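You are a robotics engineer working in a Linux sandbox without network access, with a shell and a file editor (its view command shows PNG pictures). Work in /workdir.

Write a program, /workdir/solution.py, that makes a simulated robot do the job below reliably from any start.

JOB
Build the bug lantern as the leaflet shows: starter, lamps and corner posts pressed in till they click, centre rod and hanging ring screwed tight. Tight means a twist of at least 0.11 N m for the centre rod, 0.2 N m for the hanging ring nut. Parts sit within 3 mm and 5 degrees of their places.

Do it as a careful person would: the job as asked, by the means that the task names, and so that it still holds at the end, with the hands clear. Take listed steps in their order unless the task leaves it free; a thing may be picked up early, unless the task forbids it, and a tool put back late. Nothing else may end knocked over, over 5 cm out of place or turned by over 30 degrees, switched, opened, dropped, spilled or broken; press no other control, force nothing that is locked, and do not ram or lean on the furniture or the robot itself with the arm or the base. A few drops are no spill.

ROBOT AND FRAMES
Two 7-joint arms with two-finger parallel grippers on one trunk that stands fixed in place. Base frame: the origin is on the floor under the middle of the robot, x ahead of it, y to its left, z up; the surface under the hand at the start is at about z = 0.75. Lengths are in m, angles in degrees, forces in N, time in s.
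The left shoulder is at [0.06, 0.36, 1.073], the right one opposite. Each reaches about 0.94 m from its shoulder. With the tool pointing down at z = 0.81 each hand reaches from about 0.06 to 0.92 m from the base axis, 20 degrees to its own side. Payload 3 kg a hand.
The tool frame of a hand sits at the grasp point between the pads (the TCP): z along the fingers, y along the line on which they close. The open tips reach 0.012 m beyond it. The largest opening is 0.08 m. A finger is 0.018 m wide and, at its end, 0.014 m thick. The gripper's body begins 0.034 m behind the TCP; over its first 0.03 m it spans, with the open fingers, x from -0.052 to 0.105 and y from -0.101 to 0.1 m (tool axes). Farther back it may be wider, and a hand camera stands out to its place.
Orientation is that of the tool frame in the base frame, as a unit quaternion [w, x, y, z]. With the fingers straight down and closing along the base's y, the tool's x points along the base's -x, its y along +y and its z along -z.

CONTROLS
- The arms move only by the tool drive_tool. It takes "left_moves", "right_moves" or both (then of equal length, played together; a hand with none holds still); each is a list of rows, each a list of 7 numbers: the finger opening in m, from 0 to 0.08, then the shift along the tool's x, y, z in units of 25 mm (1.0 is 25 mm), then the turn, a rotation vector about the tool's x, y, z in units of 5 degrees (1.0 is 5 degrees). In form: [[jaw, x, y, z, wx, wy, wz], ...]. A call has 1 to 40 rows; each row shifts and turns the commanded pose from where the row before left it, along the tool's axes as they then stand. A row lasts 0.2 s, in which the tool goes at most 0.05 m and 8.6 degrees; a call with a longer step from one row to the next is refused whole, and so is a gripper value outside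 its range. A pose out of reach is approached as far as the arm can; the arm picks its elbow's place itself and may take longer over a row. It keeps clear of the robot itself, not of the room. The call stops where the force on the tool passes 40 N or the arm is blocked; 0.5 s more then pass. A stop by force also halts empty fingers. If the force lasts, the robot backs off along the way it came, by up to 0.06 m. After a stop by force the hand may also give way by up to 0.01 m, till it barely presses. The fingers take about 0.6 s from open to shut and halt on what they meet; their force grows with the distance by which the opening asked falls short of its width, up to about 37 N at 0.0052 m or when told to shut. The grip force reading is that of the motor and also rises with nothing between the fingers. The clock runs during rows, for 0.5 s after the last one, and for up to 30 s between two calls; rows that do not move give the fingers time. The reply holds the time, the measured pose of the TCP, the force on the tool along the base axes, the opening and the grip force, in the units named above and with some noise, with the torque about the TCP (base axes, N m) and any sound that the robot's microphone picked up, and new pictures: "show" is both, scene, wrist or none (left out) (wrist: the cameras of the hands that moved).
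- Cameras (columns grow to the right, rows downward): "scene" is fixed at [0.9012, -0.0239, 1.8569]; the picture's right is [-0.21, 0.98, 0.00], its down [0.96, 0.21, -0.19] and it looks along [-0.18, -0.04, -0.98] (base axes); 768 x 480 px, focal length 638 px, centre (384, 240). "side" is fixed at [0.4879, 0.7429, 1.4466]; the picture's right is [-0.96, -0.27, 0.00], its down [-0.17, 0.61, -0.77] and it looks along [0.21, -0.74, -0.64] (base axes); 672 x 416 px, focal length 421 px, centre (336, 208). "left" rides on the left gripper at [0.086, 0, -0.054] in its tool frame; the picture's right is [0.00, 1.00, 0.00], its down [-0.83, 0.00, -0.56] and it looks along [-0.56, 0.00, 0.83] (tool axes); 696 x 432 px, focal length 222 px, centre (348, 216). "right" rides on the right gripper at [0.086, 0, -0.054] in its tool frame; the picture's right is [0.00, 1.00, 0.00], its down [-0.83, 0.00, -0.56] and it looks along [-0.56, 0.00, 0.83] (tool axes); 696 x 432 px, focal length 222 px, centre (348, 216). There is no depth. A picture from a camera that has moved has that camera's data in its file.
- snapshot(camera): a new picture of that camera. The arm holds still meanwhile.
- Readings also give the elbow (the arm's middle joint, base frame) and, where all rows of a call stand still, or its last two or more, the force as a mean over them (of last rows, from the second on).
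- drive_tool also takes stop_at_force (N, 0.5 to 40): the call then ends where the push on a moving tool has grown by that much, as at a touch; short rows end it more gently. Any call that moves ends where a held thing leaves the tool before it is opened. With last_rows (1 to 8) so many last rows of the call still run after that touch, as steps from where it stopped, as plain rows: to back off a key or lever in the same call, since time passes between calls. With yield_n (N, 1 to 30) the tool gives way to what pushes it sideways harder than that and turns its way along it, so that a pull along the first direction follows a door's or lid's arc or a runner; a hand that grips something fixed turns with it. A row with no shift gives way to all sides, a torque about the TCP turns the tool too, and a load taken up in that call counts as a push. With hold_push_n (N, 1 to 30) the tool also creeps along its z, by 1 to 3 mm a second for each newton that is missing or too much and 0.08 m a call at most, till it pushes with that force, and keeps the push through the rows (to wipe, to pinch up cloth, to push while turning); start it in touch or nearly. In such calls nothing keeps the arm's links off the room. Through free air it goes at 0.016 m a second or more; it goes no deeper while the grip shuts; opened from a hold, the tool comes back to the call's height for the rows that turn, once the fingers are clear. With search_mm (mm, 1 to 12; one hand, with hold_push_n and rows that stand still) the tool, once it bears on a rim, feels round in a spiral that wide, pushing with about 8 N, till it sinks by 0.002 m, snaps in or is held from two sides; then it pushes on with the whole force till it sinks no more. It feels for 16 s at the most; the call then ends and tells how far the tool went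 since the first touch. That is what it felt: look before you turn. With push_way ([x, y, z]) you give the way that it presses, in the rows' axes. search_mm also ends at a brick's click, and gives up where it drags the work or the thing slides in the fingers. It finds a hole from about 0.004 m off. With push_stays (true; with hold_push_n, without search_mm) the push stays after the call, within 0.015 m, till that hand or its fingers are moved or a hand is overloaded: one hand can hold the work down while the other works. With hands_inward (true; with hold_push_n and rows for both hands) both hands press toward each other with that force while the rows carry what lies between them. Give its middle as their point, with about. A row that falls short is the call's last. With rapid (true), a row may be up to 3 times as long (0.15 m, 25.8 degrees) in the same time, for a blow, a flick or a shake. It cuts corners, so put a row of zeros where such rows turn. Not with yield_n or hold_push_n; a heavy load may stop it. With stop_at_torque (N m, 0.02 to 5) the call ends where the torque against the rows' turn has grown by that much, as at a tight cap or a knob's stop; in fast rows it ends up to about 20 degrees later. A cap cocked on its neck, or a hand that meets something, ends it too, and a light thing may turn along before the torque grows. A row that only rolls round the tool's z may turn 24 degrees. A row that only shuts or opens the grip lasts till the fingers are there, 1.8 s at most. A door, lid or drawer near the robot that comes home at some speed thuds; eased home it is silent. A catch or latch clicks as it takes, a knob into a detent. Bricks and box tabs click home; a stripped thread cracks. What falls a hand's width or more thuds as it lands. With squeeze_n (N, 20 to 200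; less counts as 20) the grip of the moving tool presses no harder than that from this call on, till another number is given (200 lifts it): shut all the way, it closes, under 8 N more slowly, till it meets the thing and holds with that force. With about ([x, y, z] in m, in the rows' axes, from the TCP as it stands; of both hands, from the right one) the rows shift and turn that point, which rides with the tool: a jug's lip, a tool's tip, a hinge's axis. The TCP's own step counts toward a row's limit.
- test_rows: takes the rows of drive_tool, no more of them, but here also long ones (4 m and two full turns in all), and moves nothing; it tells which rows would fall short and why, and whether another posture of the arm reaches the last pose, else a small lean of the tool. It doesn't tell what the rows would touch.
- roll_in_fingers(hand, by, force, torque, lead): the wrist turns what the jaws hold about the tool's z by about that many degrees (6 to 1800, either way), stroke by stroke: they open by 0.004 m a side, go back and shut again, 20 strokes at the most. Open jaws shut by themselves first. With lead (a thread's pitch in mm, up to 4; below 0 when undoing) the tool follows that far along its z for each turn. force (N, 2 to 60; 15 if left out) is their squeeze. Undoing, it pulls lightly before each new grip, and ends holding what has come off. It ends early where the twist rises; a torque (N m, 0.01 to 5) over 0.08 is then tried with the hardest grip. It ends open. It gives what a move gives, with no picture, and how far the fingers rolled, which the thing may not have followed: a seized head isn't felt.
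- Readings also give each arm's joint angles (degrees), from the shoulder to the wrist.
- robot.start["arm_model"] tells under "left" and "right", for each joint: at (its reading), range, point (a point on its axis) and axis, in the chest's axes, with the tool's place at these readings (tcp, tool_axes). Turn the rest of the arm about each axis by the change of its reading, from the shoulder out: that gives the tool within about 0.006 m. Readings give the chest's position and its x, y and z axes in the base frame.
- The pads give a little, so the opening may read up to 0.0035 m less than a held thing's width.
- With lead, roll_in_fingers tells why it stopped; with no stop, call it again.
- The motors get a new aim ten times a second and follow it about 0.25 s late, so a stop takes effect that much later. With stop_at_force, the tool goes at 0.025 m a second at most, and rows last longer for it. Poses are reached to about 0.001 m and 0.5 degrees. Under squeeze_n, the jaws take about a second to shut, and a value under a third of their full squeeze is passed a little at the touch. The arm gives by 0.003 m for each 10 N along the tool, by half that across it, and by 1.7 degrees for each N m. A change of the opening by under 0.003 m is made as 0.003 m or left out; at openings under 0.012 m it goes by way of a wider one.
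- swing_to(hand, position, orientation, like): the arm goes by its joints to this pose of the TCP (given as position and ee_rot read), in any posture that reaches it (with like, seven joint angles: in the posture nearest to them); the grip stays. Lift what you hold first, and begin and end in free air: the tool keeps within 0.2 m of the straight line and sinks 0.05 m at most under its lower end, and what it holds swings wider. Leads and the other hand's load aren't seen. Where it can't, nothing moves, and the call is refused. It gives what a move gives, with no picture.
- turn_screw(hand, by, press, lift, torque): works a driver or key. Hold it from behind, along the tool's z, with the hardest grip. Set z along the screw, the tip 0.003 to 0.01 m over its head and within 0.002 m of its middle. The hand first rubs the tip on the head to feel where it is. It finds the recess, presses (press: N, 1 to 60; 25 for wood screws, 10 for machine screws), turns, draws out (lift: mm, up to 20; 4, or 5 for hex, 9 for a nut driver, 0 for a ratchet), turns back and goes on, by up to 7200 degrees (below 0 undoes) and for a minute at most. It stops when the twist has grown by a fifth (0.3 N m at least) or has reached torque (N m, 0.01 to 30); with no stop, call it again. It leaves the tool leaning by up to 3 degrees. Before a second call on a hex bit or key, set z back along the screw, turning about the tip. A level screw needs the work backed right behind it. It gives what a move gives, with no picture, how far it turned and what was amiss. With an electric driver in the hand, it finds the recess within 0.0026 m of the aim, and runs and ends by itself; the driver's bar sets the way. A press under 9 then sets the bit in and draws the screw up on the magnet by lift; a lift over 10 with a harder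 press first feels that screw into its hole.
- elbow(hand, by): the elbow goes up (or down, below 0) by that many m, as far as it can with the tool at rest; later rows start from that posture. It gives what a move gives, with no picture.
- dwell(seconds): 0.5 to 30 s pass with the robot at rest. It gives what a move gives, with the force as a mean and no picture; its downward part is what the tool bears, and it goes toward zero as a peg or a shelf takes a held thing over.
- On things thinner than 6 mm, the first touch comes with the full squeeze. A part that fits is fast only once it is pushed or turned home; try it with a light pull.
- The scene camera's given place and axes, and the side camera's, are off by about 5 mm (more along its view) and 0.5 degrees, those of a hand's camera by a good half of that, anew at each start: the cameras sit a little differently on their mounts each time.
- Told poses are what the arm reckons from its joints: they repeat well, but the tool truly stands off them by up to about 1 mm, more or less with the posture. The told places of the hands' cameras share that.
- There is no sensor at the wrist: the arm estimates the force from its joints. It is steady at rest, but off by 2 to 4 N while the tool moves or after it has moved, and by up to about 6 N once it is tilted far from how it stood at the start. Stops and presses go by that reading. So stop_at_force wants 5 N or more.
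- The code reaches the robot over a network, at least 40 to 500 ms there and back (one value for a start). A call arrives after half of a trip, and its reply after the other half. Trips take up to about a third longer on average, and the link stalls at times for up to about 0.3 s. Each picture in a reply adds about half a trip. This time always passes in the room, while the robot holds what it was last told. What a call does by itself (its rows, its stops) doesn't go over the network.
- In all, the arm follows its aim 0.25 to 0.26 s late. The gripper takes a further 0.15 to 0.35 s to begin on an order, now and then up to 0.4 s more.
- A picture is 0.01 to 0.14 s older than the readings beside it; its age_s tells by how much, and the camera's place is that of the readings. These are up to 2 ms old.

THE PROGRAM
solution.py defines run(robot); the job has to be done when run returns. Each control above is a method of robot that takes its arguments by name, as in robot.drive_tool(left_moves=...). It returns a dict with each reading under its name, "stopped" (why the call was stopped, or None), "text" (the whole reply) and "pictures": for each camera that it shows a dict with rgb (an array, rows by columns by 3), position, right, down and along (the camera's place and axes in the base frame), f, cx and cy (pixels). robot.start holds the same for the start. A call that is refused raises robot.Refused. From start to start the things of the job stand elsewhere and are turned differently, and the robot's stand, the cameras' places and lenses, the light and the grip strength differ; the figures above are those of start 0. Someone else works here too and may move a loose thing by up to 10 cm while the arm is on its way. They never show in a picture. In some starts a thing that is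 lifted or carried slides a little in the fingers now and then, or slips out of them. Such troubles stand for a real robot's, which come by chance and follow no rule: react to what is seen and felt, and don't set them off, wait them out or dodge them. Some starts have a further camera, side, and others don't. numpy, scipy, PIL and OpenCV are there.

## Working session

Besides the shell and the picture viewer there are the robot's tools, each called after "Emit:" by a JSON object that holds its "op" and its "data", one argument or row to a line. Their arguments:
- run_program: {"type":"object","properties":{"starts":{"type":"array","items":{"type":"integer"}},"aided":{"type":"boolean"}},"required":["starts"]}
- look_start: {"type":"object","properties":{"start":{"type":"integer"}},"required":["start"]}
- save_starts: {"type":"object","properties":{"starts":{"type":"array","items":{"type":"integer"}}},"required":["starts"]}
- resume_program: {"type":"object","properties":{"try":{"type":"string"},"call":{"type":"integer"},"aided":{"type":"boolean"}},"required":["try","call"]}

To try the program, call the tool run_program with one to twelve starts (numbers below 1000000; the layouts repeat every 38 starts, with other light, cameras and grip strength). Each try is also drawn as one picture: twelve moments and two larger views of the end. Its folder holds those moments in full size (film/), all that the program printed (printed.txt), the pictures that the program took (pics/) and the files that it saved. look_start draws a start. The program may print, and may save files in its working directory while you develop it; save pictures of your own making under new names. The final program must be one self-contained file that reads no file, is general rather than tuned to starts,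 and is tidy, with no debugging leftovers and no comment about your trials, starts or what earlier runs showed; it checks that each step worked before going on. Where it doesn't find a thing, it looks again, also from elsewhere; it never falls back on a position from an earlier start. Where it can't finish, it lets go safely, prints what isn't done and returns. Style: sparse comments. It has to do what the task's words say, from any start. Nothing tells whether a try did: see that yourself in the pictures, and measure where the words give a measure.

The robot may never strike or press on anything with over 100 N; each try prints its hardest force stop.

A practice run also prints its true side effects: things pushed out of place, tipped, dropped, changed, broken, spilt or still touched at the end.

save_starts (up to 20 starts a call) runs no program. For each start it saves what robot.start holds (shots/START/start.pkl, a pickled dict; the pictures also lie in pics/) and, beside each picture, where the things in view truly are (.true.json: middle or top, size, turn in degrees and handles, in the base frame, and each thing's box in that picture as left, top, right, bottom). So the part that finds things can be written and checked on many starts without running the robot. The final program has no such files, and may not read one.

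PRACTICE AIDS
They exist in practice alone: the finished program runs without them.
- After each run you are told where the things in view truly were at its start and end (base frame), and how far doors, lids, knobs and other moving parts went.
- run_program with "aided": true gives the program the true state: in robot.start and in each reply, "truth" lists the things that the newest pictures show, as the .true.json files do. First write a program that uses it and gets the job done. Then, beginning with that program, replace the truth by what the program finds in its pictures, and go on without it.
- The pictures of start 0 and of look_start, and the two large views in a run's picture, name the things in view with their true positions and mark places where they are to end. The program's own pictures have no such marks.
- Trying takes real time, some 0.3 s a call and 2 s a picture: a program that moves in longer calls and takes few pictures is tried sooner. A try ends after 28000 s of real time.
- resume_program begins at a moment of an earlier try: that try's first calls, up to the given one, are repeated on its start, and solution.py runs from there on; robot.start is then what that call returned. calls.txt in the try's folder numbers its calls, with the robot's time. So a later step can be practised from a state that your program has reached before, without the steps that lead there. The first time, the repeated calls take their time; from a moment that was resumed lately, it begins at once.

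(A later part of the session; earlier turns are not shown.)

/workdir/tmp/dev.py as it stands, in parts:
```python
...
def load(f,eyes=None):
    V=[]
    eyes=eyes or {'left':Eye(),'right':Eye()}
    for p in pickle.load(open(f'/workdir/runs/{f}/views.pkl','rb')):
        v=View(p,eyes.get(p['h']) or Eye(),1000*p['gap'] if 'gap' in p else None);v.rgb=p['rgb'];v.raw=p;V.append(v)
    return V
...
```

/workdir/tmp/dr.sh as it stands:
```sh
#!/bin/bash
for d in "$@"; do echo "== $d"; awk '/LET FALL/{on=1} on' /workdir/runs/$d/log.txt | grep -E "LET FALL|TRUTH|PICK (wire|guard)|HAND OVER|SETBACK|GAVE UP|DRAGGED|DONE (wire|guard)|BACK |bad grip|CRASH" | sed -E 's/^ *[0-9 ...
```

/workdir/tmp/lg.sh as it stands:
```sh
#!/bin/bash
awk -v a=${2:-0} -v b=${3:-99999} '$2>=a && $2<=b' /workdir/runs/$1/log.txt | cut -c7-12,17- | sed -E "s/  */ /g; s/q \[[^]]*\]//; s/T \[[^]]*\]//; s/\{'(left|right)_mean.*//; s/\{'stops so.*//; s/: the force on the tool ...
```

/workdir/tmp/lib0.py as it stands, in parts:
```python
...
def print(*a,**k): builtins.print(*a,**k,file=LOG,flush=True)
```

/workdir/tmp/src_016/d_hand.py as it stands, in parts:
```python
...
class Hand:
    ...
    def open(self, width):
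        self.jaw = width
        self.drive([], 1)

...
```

```bash
cd /workdir; sed -n 1,330p src/f_job.py | cut -c1-200
```

```text
# ---------------------------------------------------------------- the job

STEPS = {'centre rod': 1, 'starter': 1, 'lamp': 2, 'wire grid': 2, 'corner post': 4, 'guard panel': 4, 'roof': 1,
         'hanging ring': 1}
AREA, TRAY_AREA, LEAFLET_AREA = (560, 1000, -600, 640), (620, 860, -500, 600), (880, 1150, -300, 400)
LOOKOUTS = ((650, 280), (800, 330), (730, 90))

# How far a part may have slid in the fingers, along and round the tool's axes: hardly, a little, a lot.
SLIDES = ([1.2, 0.4, 1.2, 0.6, 1.2, 0.6], [4, 0.7, 6, 1, 7, 1], [6, 2, 8, 6, 14, 8])


def around(pose):
    x, y = pose[:2, 3]
    return x - 150, x + 150, y - 150, y + 150


class Job(Planner):
    def __init__(self, robot):
        names = ['base', 'rack', 'tray', 'leaflet'] + [name for name, count in STEPS.items() for _ in range(count)]
        super().__init__([Hand(robot, 'left'), Hand(robot, 'right')], [Thing(KINDS[name]) for name in names])
        self.robot, self.wholes, self.shaken = robot, {}, False
        for (holder, name), slots in SLOTS.items():
            for part, slot in zip(self.all(name), slots):
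                part.holder, part.place = getattr(self, holder), slot

    def all(self, name):
        return [part for part in self.parts if part.kind.name == name]

    # ------------------------------------------------------------ seeing

    def whole(self, thing):
        """The thing's kind, with whatever stands in it as part of its shape."""
        contents = [(part.kind.shape, part.place) for part in self.parts if part.holder is thing]
        key = [place.tobytes() for _, place in contents]
        if contents and self.wholes.get(thing, (None,))[0] != key:
            self.wholes[thing] = key, replace(thing.kind, shape=joined([(thing.kind.shape, UP)] + contents))
        return self.wholes[thing][1] if contents else thing.kind.fallen if thing.fallen else thing.kind

    def look(self, hand):
        view = hand.look()
        view.blockers += self.other(hand).bodies()
        log_view(self, hand, view)  # dev
        return view

    def refit(self, thing, views):
        """Corrects the pose of a resting thing from the pictures. Returns how well it shows there."""
        pose, credit = track(self.whole(thing), thing.pose, views, self.bodies(thing))
        if thing is self.rack and credit < GOOD:  # the plates may lean in their slots
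            bare = track(thing.kind, thing.pose, views, [body for body in self.bodies() if body[0] is not RACK])
            pose, credit = max(bare, (pose, credit), key=lambda found: found[1])
        log_fit(self, thing, pose, credit)  # dev
        if credit > CREDIT:
            thing.put(self.grounded(thing, pose, 4, 3) if thing.fallen else pose)
        return credit

    def showing(self, part, views):
        """How well a part shows in its seat or slot."""
        credit = max(settle(part.kind, part.pose, [view], self.bodies(part), 1.2, 1.2, 0.8)[1] for view in views)
        note('  showing', part.kind.name, '%.2f' % credit, versus(part.kind, part.pose))  # dev
        return credit

    @staticmethod
    def right_way_up(thing, pose):
        """Both ends of some parts look the same. The top is the upper end, or else the one that toppled away."""
        was = thing.pose if thing.known else pose
        toppled = (apply(pose, thing.kind.shape.middle) - was[:3, 3]) * [1, 1, 0] * (abs(was[2, 2]) > 0.7)
        thing.tumbled |= bool(abs(pose[2, 2]) < 0.7)
        return max((pose @ S for S in thing.kind.turns), key=lambda T: round(T[:3, 2] @ (was[:3, 2] + toppled / 100), 1))

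    def seek(self, thing, views, region=AREA, least=CREDIT, tries=3):
        """Searches the pictures for a thing that shows better than `least`. Returns whether it was found."""
        kind, others = self.whole(thing), self.bodies(thing)
        rivals = [self.rack, self.tray] if thing in (self.rack, self.tray) else self.all(kind.name)
        taken, best = [t.pose for t in rivals if t is not thing and t.known], (None, least)
        homes = [(holder, seat) for holder in (self.base, self.rack, self.tray) if thing.fallen for seat in self.vacancies(kind, holder)]
        hints = [holder.pose @ seat for holder, seat in homes] + ([thing.pose] if thing.fallen and thing.known else [])
        hints = [T for T in hints if region[2] < T[1, 3] < region[3]]
        for _ in range(tries):
            pose, credit = search(kind, views, region, others, taken, hints)
            if pose is not None and thing is self.base:
                A, B = sorted((pose @ S for S in HALVES), key=lambda T: thing.known and apart(T, thing.pose)[1])
                about_turn = contrast(kind.shape, A, B, views, others) < -0.25 * thing.known
                pose, credit = settle(kind, B if about_turn else A, views, others, 1)
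            log_fit(self, thing, pose, credit, 'seek')  # dev
            best = (pose, credit) if credit > best[1] else best
            if best[1] > (SURE if kind.plate else GOOD + 0.05):
                break
        if best[0] is None:
            return False
        pose = self.right_way_up(thing, best[0])
        thing.put(pose if thing.fallen else self.grounded(thing, pose))
        self.refit(thing, views)
        for holder, slot in homes:
            if holder is not self.base and alike(kind, thing.pose, holder.pose @ slot, 7, 16):
                thing.holder, thing.place, thing.fallen = holder, slot, False
        return True

    def look_from(self, hand, x, y, height=240, way=-X):
        shoulder = hand.arm.points[0][:2]
        reach = np.array([x, y]) - shoulder
        hand.jaw = hand.jaw if hand.part else 80
        self.travel(hand, pointing([*(shoulder + reach * min(1, 725 / np.linalg.norm(reach))), TABLE + height], way, 0))
        return self.look(hand)

    def look_round(self, offset=0.0):
        views = []
        for hand in self.hands:
            if not hand.part:
                views += [self.look_from(hand, x + offset, self.middle + hand.side * (y + offset)) for x, y in LOOKOUTS]
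                self.park(hand)
        return views

    def survey(self):
        first = [View(self.robot.start['pictures'][hand.name], hand.camera, hand.gap) for hand in self.hands]
        for view in first:
            calibrate([view])
        if self.seek(self.base, first, tries=1):
            self.middle = self.base.pose[1, 3]
        views = self.look_round() + first
        if not self.seek(self.base, views):
            self.require(self.base)
        for hand in self.hands:
            calibrate([view for view in views if view.source is hand.camera], self.base.pose)
        self.refit(self.base, views)
        log_mounts(self)  # dev
        roof, = self.all('roof')
        self.seek(roof, views)
        for thing in (self.rack, self.tray):
            if not self.seek(thing, views, TRAY_AREA):
                self.require(thing)
        self.middle = (self.rack.pose[1, 3] + self.tray.pose[1, 3]) / 2
        self.seek(self.leaflet, views, LEAFLET_AREA)
        loose = [roof] + self.all('lamp') + self.all('starter') + self.all('hanging ring')
        for part in [part for part in loose if not self.seek(part, views)]:
            self.find(part)

    def tune(self, hand):
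        """Calibrates the hand's camera on the base, seen from all round."""
        x, y = self.base.pose[:2, 3]
        views = [self.look_from(hand, x, y, height, way) for way, height in ((-X, 190), (Y, 120), (X, 190), (-Y, 120))
                 if hand.arm.solve(pointing([x, y, TABLE + height], way, 0)[None])[1][0] < 1]
        self.confirm(self.base, views[-1:])
        calibrate(views, self.base.pose)
        log_mounts(self)  # dev
        self.park(hand)

    def look_about(self, hand, thing):
        x, y = thing.pose[:2, 3]
        stands = [(-40, -70, -X), (30, 70, -X), (-20, 20, hand.side * Y), (-20, -20, -hand.side * Y)]
        return [self.look_from(hand, x + dx, y + dy, 240, way) for dx, dy, way in stands[:4 if thing.fallen else 2]]

    def find(self, thing, least=CREDIT):
        """Looks for a thing round its last place, and then all over the table. Returns whether it was found."""
        if thing.known:
            hand = min(self.hands, key=lambda h: (bool(h.part), h.side * (self.middle - thing.pose[1, 3])))
            if self.seek(thing, self.look_about(hand, thing), around(thing.pose), max(least, GOOD - 0.1)):
                return True
        return any(self.seek(thing, self.look_round(offset), AREA, least) for offset in (-30, 30))

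    def require(self, thing):
        if not self.find(thing):
            thing.place = None if thing in self.parts else thing.place
            raise Missing(f'the {thing.kind.name} is nowhere to be seen')

    def look_again(self, part):
        """Finds a part afresh. One that stood in a slot or seat is taken to be there unless it shows elsewhere."""
        holder, place, part.fallen = part.holder, part.place, part.holder is None and part in self.parts
        self.require(holder or part)
        x, y = part.pose[:2, 3]
        if holder and self.showing(part, [self.look_from(self.hands[int(y < self.middle)], x, y, 270)]) < GOOD:
            part.fallen = True
            if not self.find(part, GOOD) or alike(part.kind, part.pose, holder.pose @ place, 7, 10):
                part.holder, part.place, part.fallen = holder, place, False

    def confirm(self, thing, views):
        """Makes sure that a thing is still where it was seen, and finds it if it is not."""
        outer = thing.holder or thing
        before, credit = outer.pose, self.refit(outer, views)
        if credit < GOOD or (thing is not outer and self.showing(thing, views) < GOOD):
            least = max(credit + 0.05, GOOD - 0.1 if outer in self.parts else CREDIT)
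            if not self.seek(outer, views, around(before), least, 1) and credit < outer.least:
                self.require(outer)
                outer.least *= 0.85 if alike(outer.kind, before, outer.pose, 3, 3) else 1
                raise Setback(f'the {outer.kind.name} was not where it had been')
        if not alike(outer.kind, before, outer.pose, 15, 15):
            raise Setback(f'the {outer.kind.name} had moved')

    def sight(self, hand, views):
        """Measures how the part lies in the fingers."""
        part, best = hand.part, (0.15, hand.part.pose, 0)
        shape, others = part.kind.shape, self.bodies(part)
        for k, sigma in enumerate(SLIDES):
            if k < 2 or best[0] < 0.45:
                pose, quality, _ = fit(shape, hand.pose @ hand.taken, views, others, sigma, hand.pose)
                log_sight(self, hand, k, pose, quality)  # dev
                best = max(best, (quality - 0.05 * k, pose, k), key=lambda f: f[0])
        slide = untwist(inv(hand.pose) @ best[1] @ inv(hand.taken))
        slide[1::2] *= 0.35 if part.kind.plate and best[2] < 2 else 1  # the pads keep a plate in their plane
        part.place = twist(slide) @ hand.taken
        hand.taken = part.place if best[2] else hand.taken
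        hand.grip = replace(hand.grip, tool=inv(part.place))

    def register(self, view, thing):
        """Corrects the view's own pose so that it shows the thing where the other hand's camera saw it."""
        seen, credit = settle(self.whole(thing), thing.pose, [view], self.bodies(thing), 1.5, 0.5)
        note('  watcher', untwist(inv(thing.pose) @ seen), round(credit, 2))  # dev
        if credit > CREDIT:
            view.tool = thing.pose @ inv(seen) @ view.tool

    def measure(self, hand, watcher, holder):
        """Measures the held part and its future holder against each other."""
        own, *side = (self.look(h) for h in (hand, watcher) if h)
        if hand.part.kind.shape is ROOF:  # it hides the lantern from its own hand's camera
            self.sight(hand, [own])
            for view in side:
                self.register(view, hand.part)
                self.confirm(holder, [view])
        else:
            self.confirm(holder, [own])
            for view in side:
                self.register(view, holder)
            self.sight(hand, [own] + side)

    # ------------------------------------------------------------ moving

    def travel(self, hand, goal):
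        path = self.route(hand, goal)
        if path is None:
            self.park(self.other(hand))
            path = self.route(hand, goal)
        if path is None:
            self.failed.append((hand, goal))
            raise Setback(f'the {hand.name} hand has no free way')
        hand.move(*path, still=2)
        if apart(hand.pose, goal)[0] > 6:
            hand.swing(goal)

    def park(self, hand):
        path = self.route(hand, pointing([500, self.middle / 2 + hand.side * 500, TABLE + 290], -X, 0), 0.0)
        if path:
            hand.move(*path)

    def watcher(self, worker, goals):
        """Brings the other hand's camera to where it sees the lantern from the side. Returns that hand, or None."""
        hand, centre = self.other(worker), self.base.pose[:3, 3]
        ways = [apply(turn(Z, -hand.side * angle), -X) for angle in (60, 85, 35, 110)]
        stands = [pointing(centre + r * way + 200 * Z, way, 30) for r in (230, 290) for way in ways]
        work, crosswise = worker.arm.solve(np.array(goals), worker.joints)[0], unit(goals[0][:2, 1])

        def drawback(stand):
            offset = (stand[:3, 3] - centre)[:2]
            return 0.5 / (abs(unit(offset) @ crosswise) + 0.2) + np.linalg.norm(offset) / 200 + 0.3 * (apart(stand, hand.pose)[0] > 25)

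        for stand in sorted(stands, key=drawback):
            joints, miss = hand.arm.solve(stand[None])
            if miss[0] < 1 and self.arm_room(worker, goals, work, (stand, joints[0])) > 35:
                if apart(stand, hand.pose)[0] < 25:
                    return hand
                path = self.route(hand, stand)
                if path:
                    hand.jaw = 80
                    hand.move(*path, still=2)
                    return hand
        self.park(hand)
        return None

    # ------------------------------------------------------------ taking

    def hover(self, hand, part, grip):
        over = above(grip.at(part.pose), HOVER)
        hand.jaw = 80 if room(skin_of(self.bodies()), over, 80) > 8 else grip.opening
        self.travel(hand, over)
        return self.look(hand)

    def approach(self, hand, part, grip):
        log_pick(self, hand, part, grip)  # dev
        views = [self.hover(hand, part, grip)]
        if part.holder is None and track(self.whole(part), part.pose, views, self.bodies(part))[1] < GOOD + 0.05:
            views = self.look_about(hand, part) + [self.hover(hand, part, grip)]
        self.confirm(part, views)

    @staticmethod
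    def shut_on(hand, grip):
        """Shuts the jaws. Returns whether they stand as far apart as the part is wide."""
        with contextlib.suppress(Setback):
            hand.open(0)
        width = grip.spot.width
        return max(0.55 * width, width - 4.2) < hand.gap < width + 1.8 + abs(grip.skew) / 6 + 1.5 * bool(grip.path)

    @staticmethod
    def take(hand, part, grip, goal):
        error = twist(untwist(inv(hand.pose) @ goal) * [1, 0, 1, 0, 1, 0])
        hand.source, hand.taken = part.pose, error @ inv(grip.tool)
        hand.part, hand.grip = part, Grip(inv(hand.taken), grip.spot, 0.0)
        part.place, part.holder, part.fallen = hand.taken, hand, False

    def seize(self, hand, part, grip):
        goal, name = grip.at(part.pose), part.kind.name
        if not any(self.ranked(hand, [grip], part, lift=lift) for lift in (0, 2)):
            raise Setback(f'the {name} lies otherwise than it seemed to')
        self.failed.append((hand, goal))
        if hand.falls_short([above(goal, 45), goal]):
            raise Setback(f'the {name} is out of reach')
        hand.open(grip.opening)
        hand.move(above(goal, 45))
        arrived = hand.lower(goal, 0, 2.5, 8) < 2.5
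        if arrived and grip.path:
            for hand.jaw, stage in zip(closing(grip.opening), grip.path[1:]):
                goal = part.pose @ stage
                hand.move(goal, stride=6)
        if not (arrived and self.shut_on(hand, grip)):
            note('bad grip', hand.jaw, hand.gap)  # dev
            hand.open(grip.opening)
            hand.lift(HOVER)
            self.look_again(part)
            raise Setback(f'the jaws missed the {name}')
        self.failed.pop()
        self.take(hand, part, grip, goal)

    def hand_over(self, giver, grip, pose):
        taker, part, back = self.other(giver), giver.part, shift(0, 0, -90)
        note('HAND OVER', part.kind.name, giver.name, grip_text(grip), brief(pose))  # dev
        self.travel(giver, pose @ giver.grip.tool)
        self.sight(giver, [self.look(giver)])
        taker.jaw, path = 80, self.route(taker, part.pose @ grip.tool @ back, 15)
        self.failed.append((taker, pose @ grip.tool))
        if path is None:
            raise Setback(f'the {taker.name} hand has no free way')
```

```bash
cd /workdir; sed -n 331,650p src/f_job.py | cut -c1-200
```

```text
        taker.move(*path, still=2)
        self.sight(giver, [self.look(giver), self.look(taker)])
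        goal = part.pose @ grip.tool
        if not apart_on(part.kind, giver.grip, grip):
            raise Setback(f'the {part.kind.name} has shifted in the fingers')
        taker.open(grip.opening)
        taker.move(goal @ shift(0, 0, -35))
        if taker.move(goal, stop_at_force=10) or not self.shut_on(taker, grip):
            taker.open(grip.opening)
            taker.move(goal @ back)
            raise Setback(f'the {taker.name} hand missed the {part.kind.name}')
        self.failed.pop()
        self.take(taker, part, grip, goal)
        taker.source, giver.part = giver.source, None
        giver.open(giver.grip.opening)
        giver.move(giver.pose @ back)
        self.park(giver)

    def drag(self, hand, part, grip):
        goal = grip.at(part.pose)
        stages = dragged(goal, grip.drag)
        hand.open(grip.opening)
        hand.move(above(goal, 45 if grip.path else 20))
        if not grip.path:
            hand.lower(goal, 12, 0)
            pressing = above(hand.pose, -BEARING)
            hand.move(pressing, *[T @ pressing for T in stages], stride=5)
            hand.move(shift(-30 * unit(hand.pose[:2, 2]), 70) @ hand.pose)
        elif hand.lower(goal, 0, 2.5, 8) < 2.5:
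            hand.move(part.pose @ grip.path[-1], stop_at_force=12)
            hand.move(shift(-4 * unit(np.array(grip.drag))) @ hand.pose)
            hand.lift(70)
        else:
            hand.lift(70)
            self.failed.append((hand, goal))
        part.put(stages[-1] @ part.pose)
        note('DRAGGED', np.round(grip.drag), versus(part.kind, part.pose))  # dev
        self.require(part)

    def let_go(self, hand, holder=None):
        hand.part.put(hand.part.pose, holder)
        hand.part = None
        hand.open(hand.grip.release)

    def lay_down(self, hand):
        """Moves the held part to a resting place from which it is easier to take."""
        part = hand.part
        hand.lift(max(0, 30 + self.floor(part, hand.source) - self.floor(part, part.pose)))
        self.sight(hand, [self.look(hand)])
        pose = self.laying(hand)
        if pose is None:
            self.failed.clear()
            raise Setback(f'there is no place to lay the {part.kind.name}')
        goal = pose @ hand.grip.tool
        note('LAY', part.kind.name, brief(pose))  # dev
        self.travel(hand, above(goal, 25))
        self.sight(hand, [self.look(hand)])
        goal = pose @ hand.grip.tool
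        hand.move(above(goal, 12))
        hand.lower(goal, 0, 3)
        self.let_go(hand)
        part.put(self.grounded(part, pose, 100, 30))
        hand.open(hand.grip.opening)
        hand.lift(60)
        self.require(part)

    # ------------------------------------------------------------ fitting

    def line_up(self, hand, watcher, placing):
        """Brings the held part just over its seat. Returns the tool's pose for letting go."""
        part = hand.part
        for _ in range(3):
            self.measure(hand, watcher, placing.holder)
            goal = above(placing.holder.pose @ placing.seat, placing.early) @ inv(part.place)
            if not self.placings(hand, part, [hand.grip], placing.holder, [placing.seat])[0]:
                raise Setback(f'the {part.kind.name} has shifted in the fingers')
            sideways, angle = np.linalg.norm((goal - hand.pose)[:2, 3]), apart(goal, hand.pose)[1]
            note('  line up', (goal - hand.pose)[:3, 3], round(angle, 1))  # dev
            over = above(goal, part.kind.depth + 8 - placing.early)
            hand.move(over, still=2)
            if max(apart(over, hand.pose)) > 3:
                self.failed.append((hand, goal))
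                raise Setback(f'the seat of the {part.kind.name} is out of reach')
            if sideways < 2.5 and angle < 2:
                break
        return goal

    @staticmethod
    def enter(hand, goal, placing, fastening):
        """Lowers the held part into its seat and makes it fast there. Returns whether that worked."""
        part, clicks, idle = hand.part, hand.clicks, hand.force
        beyond, slack = 0 if placing.early else 3, 5 if fastening == 'press' else min(2.7, 0.55 * part.kind.depth)
        short = hand.lower(goal, beyond, slack)
        note('  lowered', round(short, 1))  # dev
        if short > slack and hand.clicks == clicks:
            hand.feel()
            short = hand.lower(above(hand.pose, (goal - hand.pose)[2, 3]), beyond, slack)
            note('  felt', round(short, 1), (hand.pose - goal)[:2, 3])  # dev
        if short > slack:
            return False
        if fastening == 'press':
            hand.press(clicks, idle)
            note('  pressed', hand.clicks - clicks)  # dev
            return hand.clicks > clicks or hand.tug()
        if fastening == 'screw':
            hand.move(*[spun(above(hand.pose, -1), part.pose[:3, 3], Z, -a) for a in np.linspace(0, FIRST_TURN, 13)])
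        return True

    def turn_over(self, hand):
        """Takes the held part's other end to be its foot."""
        hand.part.place = hand.taken = hand.part.place @ hand.part.kind.turns[-1]
        hand.grip = replace(hand.grip, tool=inv(hand.taken))
        self.failed.clear()

    def insert(self, hand, placing):
        part, kind, holder = hand.part, hand.part.kind, placing.holder
        fastening = kind.fastening if holder is self.base else 'loose'
        end = placing.seat @ turn(Z, -FIRST_TURN * (fastening == 'screw'))
        goals = [holder.pose @ seat @ inv(part.place) for seat in (placing.seat, end)]
        log_placing(self, hand, placing)  # dev
        self.travel(hand, above(goals[0], kind.depth + 20))
        watcher = self.watcher(hand, goals) if holder is self.base else None
        for attempt in range(3):
            goal = self.line_up(hand, watcher, placing)
            if self.enter(hand, goal, placing, fastening):
                break
            hand.lift(max(8, (goal - hand.pose)[2, 3] + kind.depth + 8))
        else:
            self.failed.append((hand, goal))
            if kind.shape is POST and part.tumbled:
                self.turn_over(hand)
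            raise Setback(f'the {kind.name} does not go in')
        self.let_go(hand, holder)
        part.place, part.turned, part.twists = end, FIRST_TURN, ()
        hand.lift(45)
        if self.showing(part, [self.look(h) for h in (hand, watcher) if h]) < CREDIT:
            self.look_again(part)
        part.done = part.holder is self.base and fastening != 'screw'
        note('DONE' if part.holder is self.base else 'BACK', kind.name)  # dev

    def centre_on(self, hand, part):
        """Looks at the lantern from the opposite side as well, so that the camera's errors cancel out."""
        first = self.base.pose
        hand.roll(STROKE)
        self.confirm(part, [self.look(hand)])
        hand.roll(-STROKE)
        note('  two sides', (first - self.base.pose)[:3, 3])  # dev
        self.base.put(shift((first - self.base.pose)[:3, 3] / 2) @ self.base.pose)

    def run_down(self, hand, part):
        """Turns the held part stroke by stroke until it is nearly home."""
        while True:
            angle = min(STROKE, FREE_RUN - part.turned)
            part.turned += angle
            hand.roll(angle)
            if part.turned >= FREE_RUN:
                return
            part.put(part.pose, self.base)
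            hand.open(16 if part.kind.shape is ROD else 44)
            hand.drive([np.r_[0, 0, PITCH * STROKE / 360, 0, 0, 0]])
            hand.roll(-STROKE)
            hand.open(0)
            part.put(part.pose, hand)

    @staticmethod
    def snug(hand, part, span):
        """Turns the held part on in small steps. The twist is what the torque drops by as the jaws open."""
        for _ in range(int(span / NUDGE)):
            hand.open(0)
            part.turned += NUDGE
            hand.move(spun(hand.pose, hand.pose[:3, 3], Z, -NUDGE), still=2)
            held = hand.torque[2]
            hand.open(hand.grip.release)
            part.twists += (held - hand.torque[2],)
            note('  TWIST', part.turned, round(part.twists[-1], 2), dev_turns())  # dev
            if part.tight:
                part.done = True
                return

    def tighten(self, part):
        """Screws a started part on. The rod's tip is too thin for the last turn, so that is done at its hub."""
        running, (top, hub, *_) = part.turned < FREE_RUN, part.kind.spots
        if running:
            spot, leans, span = top, [0], STROKE
        elif part.kind.shape is ROD:
            spot, leans, span = hub, [45, -45, 52, -52], 3 * NUDGE
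        else:
            spot, leans, span = top, [0], 6 * NUDGE
        hand, grip = self.wrench(part, spot, leans, span)
        self.park(self.other(hand))
        self.approach(hand, part, grip)
        if running:
            self.centre_on(hand, part)
        self.seize(hand, part, grip)
        try:
            if running:
                self.run_down(hand, part)
            else:
                self.snug(hand, part, span)
        finally:
            self.let_go(hand, self.base)
            part.place = above(part.kind.seats[0], -min(THREAD, PITCH * part.turned / 360)) @ turn(Z, yaw_of(part.place))
            hand.lift(45)

    def draw_in_base(self):
        """Slides the base to the near end of the gap between the trays, where both hands reach all of it."""
        middle = (self.rack.pose[:3, 3] + self.tray.pose[:3, 3]) / 2
        pose = self.base.pose
        goal = shift(middle[0] - 55, middle[1], pose[2, 3]) @ turn(Z, 90 * round(yaw_of(pose) / 90))
        ways = [(hand, g) for hand in self.hands if np.linalg.norm((goal - pose)[:2, 3]) > 20 for g in self.picks(hand, self.base)]
        if not ways:
            return
        hand, grip = min(ways, key=lambda way: way[1].cost)
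        self.approach(hand, self.base, grip)
        self.seize(hand, self.base, grip)
        end = goal @ inv(self.base.place)
        try:
            hand.move(shift((hand.pose - end)[0, 3], 0, 0) @ end, end, stride=12)
        finally:
            self.let_go(hand)
            self.base.put(self.grounded(self.base, self.base.pose))
            hand.lift(60)
        self.confirm(self.base, [self.look(hand)])

    def put_in(self, hand, holder):
        """Sets the held part into the base or the rack. Returns whether there was a way to."""
        placing, = self.placings(hand, hand.part, [hand.grip], holder)
        if placing:
            self.insert(hand, placing)
        return bool(placing)

    def carry_on(self, hand):
        """Fits the held part, or moves it on to where it is easier to take."""
        if not self.put_in(hand, self.base):
            meeting = self.meeting(hand)
            if meeting:
                self.hand_over(hand, *meeting)
            elif not self.put_in(hand, self.rack):
                self.lay_down(hand)

    def advance(self, name):
        """Takes the next step toward fitting the parts of this name."""
        parts = [part for part in self.all(name) if not part.done]
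        for hand in self.hands:
            if hand.part:
                return self.carry_on(hand)
        if parts[0].holder is self.base:
            return self.tighten(parts[0])
        if not any(part.known for part in parts):
            self.require(parts[0])
        way = self.choose_pick([part for part in parts if part.known])
        if way is None:
            self.failed.clear()
            for part in [part for part in parts if part.holder is None] or parts[:1]:
                self.look_again(part)
            raise Setback(f'there is no way to take the {name}')
        part, hand, grip = way
        self.approach(hand, part, grip)
        (self.drag if grip.drag else self.seize)(hand, part, grip)

    def take_stock(self):
        """After a setback: looks for what has left the fingers."""
        for hand in self.hands:
            hand.drive([], 2)
            part = hand.part
            if part and hand.gap < 1.2:
                part.put(part.pose)
                hand.part, part.fallen = None, True
                hand.open(30)
                self.require(part)

    def persist(self, step, done=lambda: True, setbacks=14):
        for _ in range(40):
            try:
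                if self.shaken:
                    self.take_stock()
                    self.shaken = False
                step()
                if done():
                    return
            except (Setback, self.robot.Refused) as setback:
                note(f'SETBACK: {setback}')  # dev
                self.shaken, setbacks = True, setbacks - (4 if isinstance(setback, Missing) else 1)
                if setbacks <= 0:
                    raise
        raise Setback('a step does not come to an end')

    def build(self):
        self.persist(self.survey, setbacks=6)
        self.persist(self.draw_in_base)
        for hand in self.hands:
            self.persist(lambda: self.tune(hand))
        for name, count in STEPS.items():
            self.persist(self.draw_in_base)
            for left in reversed(range(count)):
                self.persist(lambda: self.advance(name), lambda: sum(not part.done for part in self.all(name)) <= left)

    def withdraw(self):
        for hand in self.hands:
            with contextlib.suppress(Setback, self.robot.Refused):
                if hand.part and not self.put_in(hand, self.rack):
                    self.lay_down(hand)
            with contextlib.suppress(Setback, self.robot.Refused):
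                if hand.part:
                    hand.lower(above(hand.pose, TABLE + 15 - hand.pose[2, 3]), 0, 3)
                    self.let_go(hand)
                self.park(hand)


def run(robot):
    job = Job(robot)
    try:
        job.build()
    except (Setback, robot.Refused) as setback:
        undone = [part.kind.name for part in job.parts if not part.done]
        print(f'Stopped: {setback}. Not fitted: {", ".join(undone)}.')
    job.withdraw()
```

```bash
cd /workdir; tmp/lg.sh 019_start3 205 265 200; cat tmp/t60.py | head -40
```

```text
 207 #65 l drive 34 [636.4 176.1 989.8]  F [0.3, 0.7, 1.5]  gap 79.7/0 
 207 seek wire grid 1.17 [638.9 169.5 755.7] z[-1 86 52] yaw -179.9 ERR [-0.4 0.3 0.7] tilt 58.8/59 yaw -179.9/0.0
 207 refit wire grid 1.16 [638.8 169.2 756.4] z[ 0 86 51] yaw 179.9 ERR [-0.4 0.1 1.1] tilt 59.1/59 yaw 179.9/0.0
 207 TRUTH [([0.668, 0.257, 0.804], 4), ([0.639, 0.212, 0.781], 59)] None
 207 PICK wire grid left spot(19.7143,0,w3) at [43. 0. 69.7] along [-100. -0. 0.] x [ 0. -0. 100.] skew 0 drag None cost 29.0 SCOOP open 80 lean 53 [ 61. 37. -43. 125. -106. 20. 31.]
 245 #67 l drive 37 [612.4 221.5 866.7]  F [1.5, -2.5, -1.3]  gap 79.7/0 
 245 refit wire grid 0.98 [637.8 167.8 756.1] z[ 0 86 51] yaw -179.8 ERR [-1. -1.3 0.8] tilt 59.1/59 yaw -179.8/0.0
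 248 #70 l drive 1 [612.4 221.5 866.8]  F [1.4, -2.3, -1.5]  gap 79.7/0 
 248 #71 l drive 1 [612.7 219.5 858.3]  F [2.3, -3.4, -1.2]  gap 79.7/0 
 251 #72 l drive 1 {'stop_at_force': 8} [612. 220.2 814.1]  F [1.5, -2.3, -2.0]  gap 79.7/0 
 252 #73 l drive 3 [626.1 213.6 813. ]  F [0.8, -3.2, -2.0]  gap 79.7/0 
 254 #74 l drive 2 [626.6 206.2 819.9]  F [-0.3, -4.1, -0.4]  gap 79.7/1 
 255 #75 l drive 3 [633.4 195.1 832. ]  F [1.2, -4.3, -0.8]  gap 79.7/0 
 256 #76 l drive 3 [644.9 185.6 839.4]  F [1.0, -3.0, -3.3]  gap 79.7/0 
 258 #77 l drive 2 [636.9 188.7 834. ]  F [1.0, -3.2, -1.6]  gap 57.8/0 
 260 #78 l drive 2 [628.6 193.2 827.4]  F [3.2, -3.6, -1.5]  gap 35.9/0 
 261 #79 l drive 2 [621.5 197. 819.7]  F [2.5, -3.8, -2.5]  gap 12.8/0 
 262 #80 l drive 1 [621.5 197. 819.7]  F [2.8, -3.8, -2.1]  gap 0.0/34 
 262 bad grip 0 0.0
 264 #81 l drive 1 [621.5 197. 819.7]  F [2.7, -4.0, -2.3]  gap 80.1/0 
exec(open('/workdir/tmp/rv.py').read())
ims=[];RS={}
for a in sys.argv[1:]:
    if 'start' in a: R=RS.get(a) or RS.setdefault(a,Run(a)); name=a; continue
    if a[0]=='t': i=min(range(len(R)),key=lambda k:abs(R.rec[k]['t']-float(a[1:])))
    else: i=int(a)%len(R)
    v=R.view(i); im=raw(v)[:330,60:636].copy(); cv2.putText(im,'%s %d t=%.0f'%(name[4:],i,v.rec['t']),(5,20),0,0.6,(0,255,255),2); ims.append(im)
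sheet(ims)
```

```bash
cd /workdir; cat tmp/res.py; grep -h "STATE" runs/019_*/log.txt | awk '{print $5, $7}' | tr '\n' ';'; echo; grep -h "TRUTH" runs/019_*/log.txt | cut -c7-12,17-200 | head -70; python3 -c "
import pickle
d=pickle.load(open('shots/0/start.pkl','rb'));print(d['arm_model']['left']['range'])"
```

```text
exec(open('/workdir/src/y_drop.py').read())
import glob, re
SETBACKS = int(open('/workdir/tmp/setbacks.txt').read())


def run(robot):
    global CAP
    best = []
    for f in glob.glob('/workdir/runs/01[6-9]_start*/log.txt'):
        L = open(f).read().split('\n')
        for i, l in enumerate(L):
            if 'STATE' in l:
                p = np.array(re.findall(r'\[([^\]]*)\]', L[i - 1])[0].split(), float)
                best.append((abs(float(l.split()[1]) - robot.start['time_s']) / 50 + min(np.linalg.norm(p - 1000 * np.array(robot.start[h + '_position'])) for h in ('left', 'right')), l.split()[4]))
    tag = min(best)[1]
    job = load_job(robot, tag)
    CAP = robot.start['time_s'] + 700
    note('RESUME', tag, min(best)[0])
    part, = [p for p in job.parts if p.fallen][-1:] if sum(p.fallen for p in job.parts) == 1 else [max([p for p in job.parts if p.fallen], key=lambda p: p.pose[2, 3])]
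    name = part.kind.name
    try:
        note('LET FALL', name)
        job.require(part)
        try:
            job.persist(lambda: job.advance(name), lambda: part.holder is job.base, SETBACKS)
        except (Setback, robot.Refused) as e:
            note('GAVE UP', name, e)
        note('FINISHED')
    except Exception:
        note('CRASH', traceback.format_exc())
19_1_grid0 57;19_1_panel0 207;19_1_panel2 324;19_10_grid0 57;19_10_panel0 301;19_11_grid0 57;19_11_panel0 236;19_11_panel3 374;19_13_grid0 58;19_13_grid1 102;19_13_panel0 268;19_14_grid0 58;19_14_panel0 283;19_14_panel3 430;19_15_grid0 57;19_15_grid1 101;19_15_panel0 294;19_3_grid0 58;19_3_panel0 354;19_4_grid0 58;19_4_panel0 284;19_5_grid0 57;19_5_grid1 252;19_5_panel1 443;19_6_grid0 58;19_6_panel0 234;19_8_grid0 57;19_8_grid1 106;19_8_panel0 260;19_8_panel3 352;19_9_grid0 58;19_9_grid1 95;19_9_panel0 221;
  192  TRUTH [([0.668, 0.307, 0.804], 4), ([0.692, 0.262, 0.781], 60)] None
  568  TRUTH [([0.673, 0.499, 0.786], 54), ([0.668, 0.454, 0.806], 4), ([0.668, 0.408, 0.806], 0), ([0.668, 0.358, 0.806], 0)] None
  911  TRUTH [([0.668, 0.455, 0.806], 4), ([0.679, 0.349, 0.773], 86)] None
  187  TRUTH [([0.668, 0.207, 0.804], 4), ([0.673, 0.184, 0.799], 28)] None
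  751  TRUTH [([0.667, 0.409, 0.806], 0), ([0.667, 0.359, 0.806], 0), ([0.667, 0.309, 0.806], 0), ([0.682, 0.204, 0.774], 70)] None
  194  TRUTH [([0.668, 0.257, 0.804], 4), ([0.669, 0.241, 0.802], 20)] None
  670  TRUTH [([0.668, 0.458, 0.806], 0), ([0.668, 0.408, 0.806], 0), ([0.667, 0.362, 0.806], 4), ([0.672, 0.338, 0.801], 26)] None
 1093  TRUTH [([0.662, 0.116, 0.846], 0), ([0.686, 0.29, 0.775], 71)] None
  209  TRUTH [([0.718, 0.207, 0.804], 4), ([0.702, 0.184, 0.799], 28)] None
  327  TRUTH [([0.721, 0.124, 0.765], 105)] None
  838  TRUTH [([0.718, 0.408, 0.806], 0), ([0.718, 0.358, 0.806], 0), ([0.718, 0.311, 0.806], 4), ([0.727, 0.288, 0.801], 26)] None
  194  TRUTH [([0.668, 0.304, 0.804], 0), ([0.682, 0.202, 0.78], 62)] None
  842  TRUTH [([0.681, 0.495, 0.803], 23), ([0.667, 0.475, 0.806], 4), ([0.668, 0.432, 0.806], 4), ([0.668, 0.382, 0.806], 4)] None
 1228  TRUTH [([0.669, 0.382, 0.806], 4), ([0.65, 0.569, 0.764], 103), ([0.664, 0.162, 0.846], 0)] None
  196  TRUTH [([0.668, 0.304, 0.804], 0), ([0.676, 0.204, 0.782], 60)] None
  311  TRUTH [([0.663, 0.235, 0.768], 105)] None
  774  TRUTH [([0.676, 0.57, 0.759], 98), ([0.668, 0.458, 0.806], 0), ([0.668, 0.408, 0.806], 0), ([0.668, 0.358, 0.806], 0)] None
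  207  TRUTH [([0.668, 0.257, 0.804], 4), ([0.639, 0.212, 0.781], 59)] None
 1150  TRUTH [([0.67, 0.457, 0.806], 0), ([0.671, 0.407, 0.806], 0), ([0.672, 0.36, 0.806], 4), ([0.678, 0.339, 0.802], 24)] None
  195  TRUTH [([0.718, 0.204, 0.804], 0), ([0.731, 0.103, 0.78], 63)] None
  798  TRUTH [([0.718, 0.418, 0.806], 4), ([0.718, 0.368, 0.806], 4), ([0.718, 0.318, 0.806], 4), ([0.7, 0.249, 0.772], 90)] None
  193  TRUTH [([0.668, 0.357, 0.804], 4), ([0.657, 0.334, 0.799], 28)] None
  851  TRUTH [([0.674, 0.383, 0.798], 31), ([0.658, 0.28, 0.767], 105)] None
 1360  TRUTH [([0.661, 0.613, 0.759], 99), ([0.667, 0.501, 0.806], 4), ([0.626, 0.503, 0.002], 90), ([0.667, 0.408, 0.806], 4)] None
  191  TRUTH [([0.668, 0.307, 0.804], 4), ([0.664, 0.262, 0.781], 60)] None
  660  TRUTH [([0.652, 0.535, 0.766], 105), ([0.668, 0.458, 0.806], 0), ([0.668, 0.408, 0.806], 0), ([0.668, 0.358, 0.806], 0)] None
  189  TRUTH [([0.668, 0.254, 0.804], 0), ([0.677, 0.152, 0.781], 62)] None
  305  TRUTH [([0.667, 0.291, 0.801], 23)] None
  672  TRUTH [([0.668, 0.458, 0.806], 0), ([0.668, 0.408, 0.806], 0), ([0.673, 0.332, 0.805], 15), ([0.668, 0.311, 0.806], 4)] None
  923  TRUTH [([0.652, 0.114, 0.846], 0), ([0.672, 0.382, 0.772], 90)] None
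  200  TRUTH [([0.668, 0.254, 0.804], 0), ([0.662, 0.214, 0.804], 0)] None
  300  TRUTH [([0.652, 0.246, 0.804], 0)] None
  536  TRUTH [([0.67, 0.516, 0.76], 99), ([0.667, 0.408, 0.806], 0), ([0.667, 0.358, 0.806], 0), ([0.667, 0.308, 0.806], 0)] None
[[-164.0, 164.0], [-99.0, 99.0], [-164.0, 164.0], [6.0, 174.0], [-164.0, 164.0], [-33.0, 179.0], [-209.0, 119.0]]
```

```bash
cd /workdir; for n in 6 8 9 10 11 13 14 15; do tmp/dr.sh 019_start$n | grep -v "TRUTH\|bad grip" | sed -E 's/SETBACK: the //; s/ left at \[[^]]*\]//; s/ right at \[[^]]*\]/ R/; s/cost //; s/SCOOP open/S/; s/jaws missed the/missed/; s/lies otherwise than it seemed to/otherwise/' | tr '\n' ';' ; echo; done
```

```text
== 019_start6;172 LET FALL grid;191 PICK grid 28.9 S 80 lean 52;267 missed grid;292 PICK grid 4.4 lean 0;350 DONE grid;350 PICK grid 30.3 S 80 lean 52;379 grid otherwise;382 PICK grid 32.7 S 80 lean 49;402 grid otherwise;405 PICK grid 35.0 S 80 lean 48;451 grid otherwise;454 PICK grid 40.2 S 80 lean 36;483 grid otherwise;483 GAVE UP grid the grid otherwise;619 PICK panel 3.6 lean 0;640 LET FALL panel;660 PICK panel 3.9 lean 0;723 DONE panel;723 PICK panel 4.4 lean 0;767 DONE panel;767 PICK panel 4.1 lean 0;806 DONE panel;806 PICK panel 15.0 S 80 lean 33;860 missed panel;892 PICK panel 19.9 S 80 lean 36;946 missed panel;978 PICK panel 39.2 S 80 lean 42;988 panel otherwise;990 PICK panel 43.3 S 80 lean 42;1035 missed panel;1035 GAVE UP panel the missed panel;
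== 019_start8;171 LET FALL grid;189 PICK grid R 25.3 S 18 lean 22;261 DONE grid;261 PICK grid 4.6 lean 0;287 LET FALL grid;354 SETBACK: there is no way to take the grid;400 SETBACK: there is no way to take the grid;444 SETBACK: there is no way to take the grid;490 SETBACK: there is no way to take the grid;490 GAVE UP grid there is no way to take the grid;634 PICK panel 3.7 lean 0;654 LET FALL panel;672 PICK panel 4.0 lean 0;733 DONE panel;733 PICK panel 4.3 lean 0;769 DONE panel;769 PICK panel drag [38. -1. 0.] 66.6 S 14 lean 0;804 DRAGGED [38. -1. 0.] ERR [-0.2 -3.9 2.8] tilt 14.8/19 yaw -0.7/0.0;821 PICK panel 15.0 S 18 lean 8;880 DONE panel;880 PICK panel 35.0 lean 0;899 LET FALL panel;923 PICK panel 43.0 S 80 lean 33;998 missed panel;1030 PICK panel 33.0 S 80 lean 33;1072 missed panel;1104 PICK panel 34.5 S 80 lean 33;1157 missed panel;1189 PICK panel 30.0 S 80 lean 36;1244 DONE panel;
== 019_start9;180 LET FALL grid;200 PICK grid 5.4 lean 0;258 DONE grid;258 PICK grid 4.6 lean 0;280 LET FALL grid;300 PICK grid 4.9 lean 0;355 DONE grid;492 PICK panel 3.6 lean 0;516 LET FALL panel;536 PICK panel 3.9 lean 0;595 DONE panel;595 PICK panel 4.4 lean 0;637 panel had moved;662 PICK panel 4.1 lean 0;695 DONE panel;695 PICK panel 4.1 lean 0;730 DONE panel;730 PICK panel drag [38. 0. 0.] 72.8 S 9 lean 0;764 DRAGGED [38. 0. 0.] ERR [-1. -2.9 0.8] tilt 99.0/98 yaw -180.0/0.0;782 PICK panel drag [-0. 18. 0.] 201.1 S 9 lean 0;825 DRAGGED [-0. 18. 0.] ERR [-1.2 -1.2 -0.8] tilt 98.5/97 yaw 0.1/0.0;846 PICK panel drag [38. -0. 0.] 200.5 S 9 lean 0;892 DRAGGED [38. -0. 0.] ERR [ 8.6 -2.8 -2. ] tilt 96.4/96 yaw 0.4/1.0;961 SETBACK: there is no way to take the panel;1017 SETBACK: there is no way to take the panel;1072 SETBACK: there is no way to take the panel;1105 PICK panel drag [-18.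 -0. 0.] 200.3 S 9 lean 0;1124 DRAGGED [-18. -0. 0.] ERR [ 0.1 -0.9 -1. ] tilt 96.5/96 yaw 0.7/0.0;1204 PICK panel drag [18. -0. 0.] 200.1 S 14 lean 0;1246 DRAGGED [18. -0. 0.] ERR [15.5 -0.3 0.5] tilt 96.5/96 yaw 180.0/0.0;1326 PICK panel drag [18. -0. 0.] 200.1 S 14 lean 0;1369 DRAGGED [18. -0. 0.] ERR [10.3 -0.4 0.3] tilt 96.3/96 yaw -179.8/0.0;1448 PICK panel drag [18. -0. 0.] 200.1 S 14 lean 0;1481 CRASH Traceback (most recent call last):;
== 019_start10;169 LET FALL grid;187 PICK grid 5.2 lean 0;243 DONE grid;243 PICK grid 13.8 S 80 lean 8;285 grid had moved;312 PICK grid 49.7 S 80 lean 32;347 HAND OVER grid 4.3 [ 693.6 29. 1023.3] z[-34 -72 61] yaw 65.0;461 grid does not go in;535 grid does not go in;548 seat of the grid is out of reach;548 GAVE UP grid the seat of the grid is out of reach;575 BACK grid;708 PICK panel 3.7 lean 0;733 LET FALL panel;751 PICK panel 4.0 lean 0;812 DONE panel;812 PICK panel 4.4 lean 0;853 DONE panel;853 PICK panel 4.1 lean 0;894 DONE panel;894 PICK panel R 35.2 S 80 lean 48;969 missed panel;990 PICK panel R 36.8 S 80 lean 48;1058 missed panel;1077 PICK panel 42.0 S 80 lean 38;1128 missed panel;1142 PICK panel 40.9 S 80 lean 38;1171 HAND OVER panel 4.3 [596.9 36.1 996.6] z[-30 -64 71] yaw -115.0;1227 DONE panel;
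== 019_start11;175 LET FALL grid;235 SETBACK: there is no way to take the grid;284 SETBACK: there is no way to take the grid;344 SETBACK: there is no way to take the grid;406 SETBACK: there is no way to take the grid;406 GAVE UP grid there is no way to take the grid;446 SETBACK: there is no way to take the grid;462 SETBACK: there is no way to take the grid;477 SETBACK: there is no way to take the grid;492 SETBACK: there is no way to take the grid;492 GAVE UP grid there is no way to take the grid;629 PICK panel 3.7 lean 0;650 LET FALL panel;670 PICK panel 4.0 lean 0;730 DONE panel;730 PICK panel 4.3 lean 0;768 DONE panel;768 PICK panel 18.3 S 80 lean 22;810 missed panel;838 PICK panel 19.1 S 80 lean 22;891 missed panel;924 PICK panel drag [38. 0. 0.] 61.1 S 14 lean 0;970 DRAGGED [38. 0. 0.] ERR [0.3 9.4 7.6] tilt 16.4/27 yaw -179.1/-1.0;988 PICK panel 14.4 S 18 lean 8;1055 DONE panel;1055 PICK panel 5.0 lean 0;1074 LET FALL panel;1093 PICK panel 42.3 S 80 lean 37;1189 missed panel;1205 PICK panel 40.6 S 80 lean 42;1260 missed panel;1276 PICK panel 39.6 S 80 lean 42;1331 missed panel;1352 PICK panel 39.6 S 80 lean 30;1415 BACK panel;1415 PICK panel 5.0 lean 0;1445 DONE panel;1451 CRASH Traceback (most recent call last):;
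== 019_start13;189 LET FALL grid;209 PICK grid 19.0 S 80 lean 8;278 DONE grid;278 PICK grid 4.6 lean 0;306 LET FALL grid;379 SETBACK: there is no way to take the grid;397 PICK grid 5.7 lean 0;416 grid had moved;436 PICK grid 16.4 S 80 lean 48;500 grid had moved;533 PICK grid R 38.1 S 80 lean 47;602 missed grid;602 GAVE UP grid the missed grid;795 PICK panel 4.2 lean 0;818 LET FALL panel;838 PICK panel 4.5 lean 0;898 DONE panel;898 PICK panel 4.1 lean 0;942 DONE panel;942 PICK panel 18.4 S 80 lean 22;1013 missed panel;1046 PICK panel 18.8 S 80 lean 22;1086 missed panel;1118 PICK panel 15.8 S 80 lean 22;1194 missed panel;1221 PICK panel 34.7 lean 10;1274 DONE panel;1274 PICK panel 13.6 S 18 lean 8;1314 panel had moved;1337 PICK panel 31.8 S 80 lean 33;1392 DONE panel;
== 019_start14;176 LET FALL grid;194 PICK grid 4.5 lean 0;252 DONE grid;286 SETBACK: there is no way to take the grid;351 SETBACK: there is no way to take the grid;404 SETBACK: there is no way to take the grid;455 SETBACK: there is no way to take the grid;455 GAVE UP grid there is no way to take the grid;599 corner post does not go in;675 base was not where it had been;714 rack had moved;795 PICK panel 3.6 lean 0;823 LET FALL panel;842 PICK panel 3.9 lean 0;926 DONE panel;926 PICK panel 4.4 lean 0;969 DONE panel;969 PICK panel 19.3 S 80 lean 22;1006 missed panel;1023 PICK panel 38.9 S 18 lean 8;1175 rack is nowhere to be seen;1175 GAVE UP panel the rack is nowhere to be seen;1191 PICK panel 4.2 lean 0;1210 LET FALL panel;1228 PICK panel 4.3 lean 0;1315 DONE panel;
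== 019_start15;176 LET FALL grid;196 PICK grid 22.4 S 18 lean 22;266 DONE grid;266 PICK grid 4.6 lean 0;291 LET FALL grid;311 PICK grid 40.4 S 80 lean 42;386 missed grid;410 PICK grid 39.7 S 80 lean 42;464 missed grid;489 PICK grid 38.6 S 80 lean 42;502 grid otherwise;505 PICK grid 41.0 S 80 lean 42;556 missed grid;556 GAVE UP grid the missed grid;723 PICK panel 3.6 lean 0;753 LET FALL panel;774 PICK panel 3.9 lean 0;839 DONE panel;839 PICK panel 4.4 lean 0;858 panel otherwise;860 PICK panel 4.2 lean 0;897 DONE panel;897 PICK panel 14.5 S 18 lean 0;952 DONE panel;952 PICK panel 4.9 lean 0;1054 rack is nowhere to be seen;1054 GAVE UP panel the rack is nowhere to be seen;
```

```bash
cd /workdir; ls runs | sed 's/_start.*//' | uniq -c | tr '\n' ' '; echo; for f in runs/0*/log.txt; do awk -v f=$(basename $(dirname $f)) '/PICK/{p=$5" "$6} /LET FALL/{d=$2} /left the tool/ && /#/{print f, $2, p}' $f; done | grep -v "^01[6-9]" | awk '{print}' | tr '\n' ';'
```

```text
      1 003       1 004       1 005       1 006       2 007       6 009      12 010      12 011      12 012      12 013      12 014      12 015       6 016       1 017       1 018      12 019 
010_start332 596 lamp right;011_start40 517 lamp right;011_start53 506 lamp right;011_start53 795 lamp right;011_start67 375 centre rod;011_start67 694 centre rod;011_start76 312 centre rod;012_start113 886 guard panel;012_start78 156 centre rod;012_start78 323 centre rod;013_start11 311 corner post;014_start13 735 wire grid;014_start14 523 lamp right;014_start14 765 lamp right;014_start18 872 corner post;014_start2 285 lamp right;014_start21 223 centre rod;014_start9 376 lamp right;015_start1004 386 lamp right;015_start1007 397 lamp right;015_start1007 1006 guard panel;015_start1010 926 corner post;015_start1011 439 lamp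 right;015_start1011 848 wire grid;
```

```bash
cd /workdir; for a in "012_start113 880 960" "014_start13 728 800" "015_start1007 1000 1040" "015_start1011 840 930"; do echo "== $a"; tmp/lg.sh $a 150 | grep -v "^ *[0-9]* #.* 0 $" | grep -E "left the|seek|SETB|PICK|refit (wire|guard)" | head -8; done
```

```text
== 012_start113 880 960
 886 #495 l drive 20 [ 705.5 359.3 1008.3]  F [-0.7, 1.7, -0.2]  gap 0.0/28 stopped in row 4 (left hand): the held thing left the tool; the commanded 
 886 SETBACK: the left hand stopped in row 4 (left hand): the held thing left the tool; the commanded pose is now the measured one
 893 seek guard panel 0.66 [710. 249.9 762.1] z[ 0 100 -1] yaw 180.0 ERR [ 2. -4.1 -10.3] tilt 90.4/90 yaw 180.0/-1.0
 893 seek guard panel 0.68 [710. 249.8 762.1] z[ 0 100 -1] yaw -180.0 ERR [ 2. -4.2 -10.3] tilt 90.4/90 yaw -180.0/-1.0
 893 seek guard panel 0.68 [710. 250.3 762. ] z[ 0 100 0] yaw 179.9 ERR [ 2. -3.7 -10.3] tilt 90.2/90 yaw 179.9/-1.0
 942 seek guard panel 0.42 [724.8 354.9 752.7] z[ -3 -100 0] yaw -1.6 ERR [ 15.4 -3.1 -19.2] tilt 89.8/90 yaw -1.6/-1.0
 942 seek guard panel 0.46 [709.5 250.6 755.7] z[ 2 100 1] yaw 178.6 ERR [ 2.7 -3.4 -16. ] tilt 89.6/90 yaw 178.6/-1.0
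 942 seek guard panel 0.48 [709.8 251.6 757.7] z[ 1 100 0] yaw 179.3 ERR [ 2.4 -2.4 -14.1] tilt 89.7/90 yaw 179.3/-1.0
== 014_start13 728 800
 735 #237 l drive 25 [702.6 154.3 980.5]  F [1.7, -3.1, -1.3]  gap 0.0/26 stopped in row 4 (left hand): the held thing left the tool; the commanded po
 735 SETBACK: the left hand stopped in row 4 (left hand): the held thing left the tool; the commanded pose is now the measured one
 758 seek wire grid 0.65 [713.9 151.3 758.3] z[11 5 99] yaw -3.0 ERR [ 3.3 -0.4 -4. ] tilt 6.7/12 yaw -3.0/0.0
 758 seek wire grid 0.66 [715.3 158.3 757.4] z[ 9 -4 99] yaw -0.6 ERR [ 3.9 2.3 -4.8] tilt 5.8/12 yaw -0.6/0.0
 758 seek wire grid 0.88 [705.7 153.8 762.8] z[20 0 98] yaw -0.5 ERR [-0.3 -0.1 -0.2] tilt 11.6/12 yaw -0.5/0.0
 758 refit wire grid 0.97 [705.7 153.8 762.8] z[20 0 98] yaw -0.5 ERR [-0.2 -0.1 -0.2] tilt 11.7/12 yaw -0.5/0.0
 790 PICK wire grid left spot(-16,96,w3) at [-16. 0. 96.] along [ 50. -0. -87.] x [87. 0. 50.] skew 0 drag None cost 10.8 lean 18 [ 23. 33. -5. 111. -
== 015_start1007 1000 1040
 1006 #449 l drive 22 [706.4 259.5 991.3]  F [1.6, 1.7, 0.8]  gap 0.0/35 stopped in row 4 (left hand): the held thing left the tool; the commanded pos
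 1006 SETBACK: the left hand stopped in row 4 (left hand): the held thing left the tool; the commanded pose is now the measured one
 1034 seek guard panel 0.97 [707.2 259.3 765.3] z[-20 0 98] yaw -0.3 
 1034 refit guard panel 1.00 [707.2 259.4 765.2] z[-20 0 98] yaw -0.2 
== 015_start1011 840 930
 848 #332 r drive 27 [652.2 104. 959.4]  F [-1.8, 1.6, -0.5]  gap 0.0/30 stopped in row 3 (right hand): the held thing left the tool; the commanded po
 848 SETBACK: the right hand stopped in row 3 (right hand): the held thing left the tool; the commanded pose is now the measured one
 880 seek wire grid 0.86 [613.6 41.2 752.6] z[96 9 26] yaw 96.8 
 880 refit wire grid 0.94 [613.7 40.9 752.8] z[96 9 28] yaw 96.5 
 880 PICK wire grid left spot(16,96,w3) at [16. 0. 96.] along [-50. 0. -87.] x [-87. 0. 50.] skew 0 drag None cost 11.1 lean 30 [14. 54. 2. 66. 6. 89.
```

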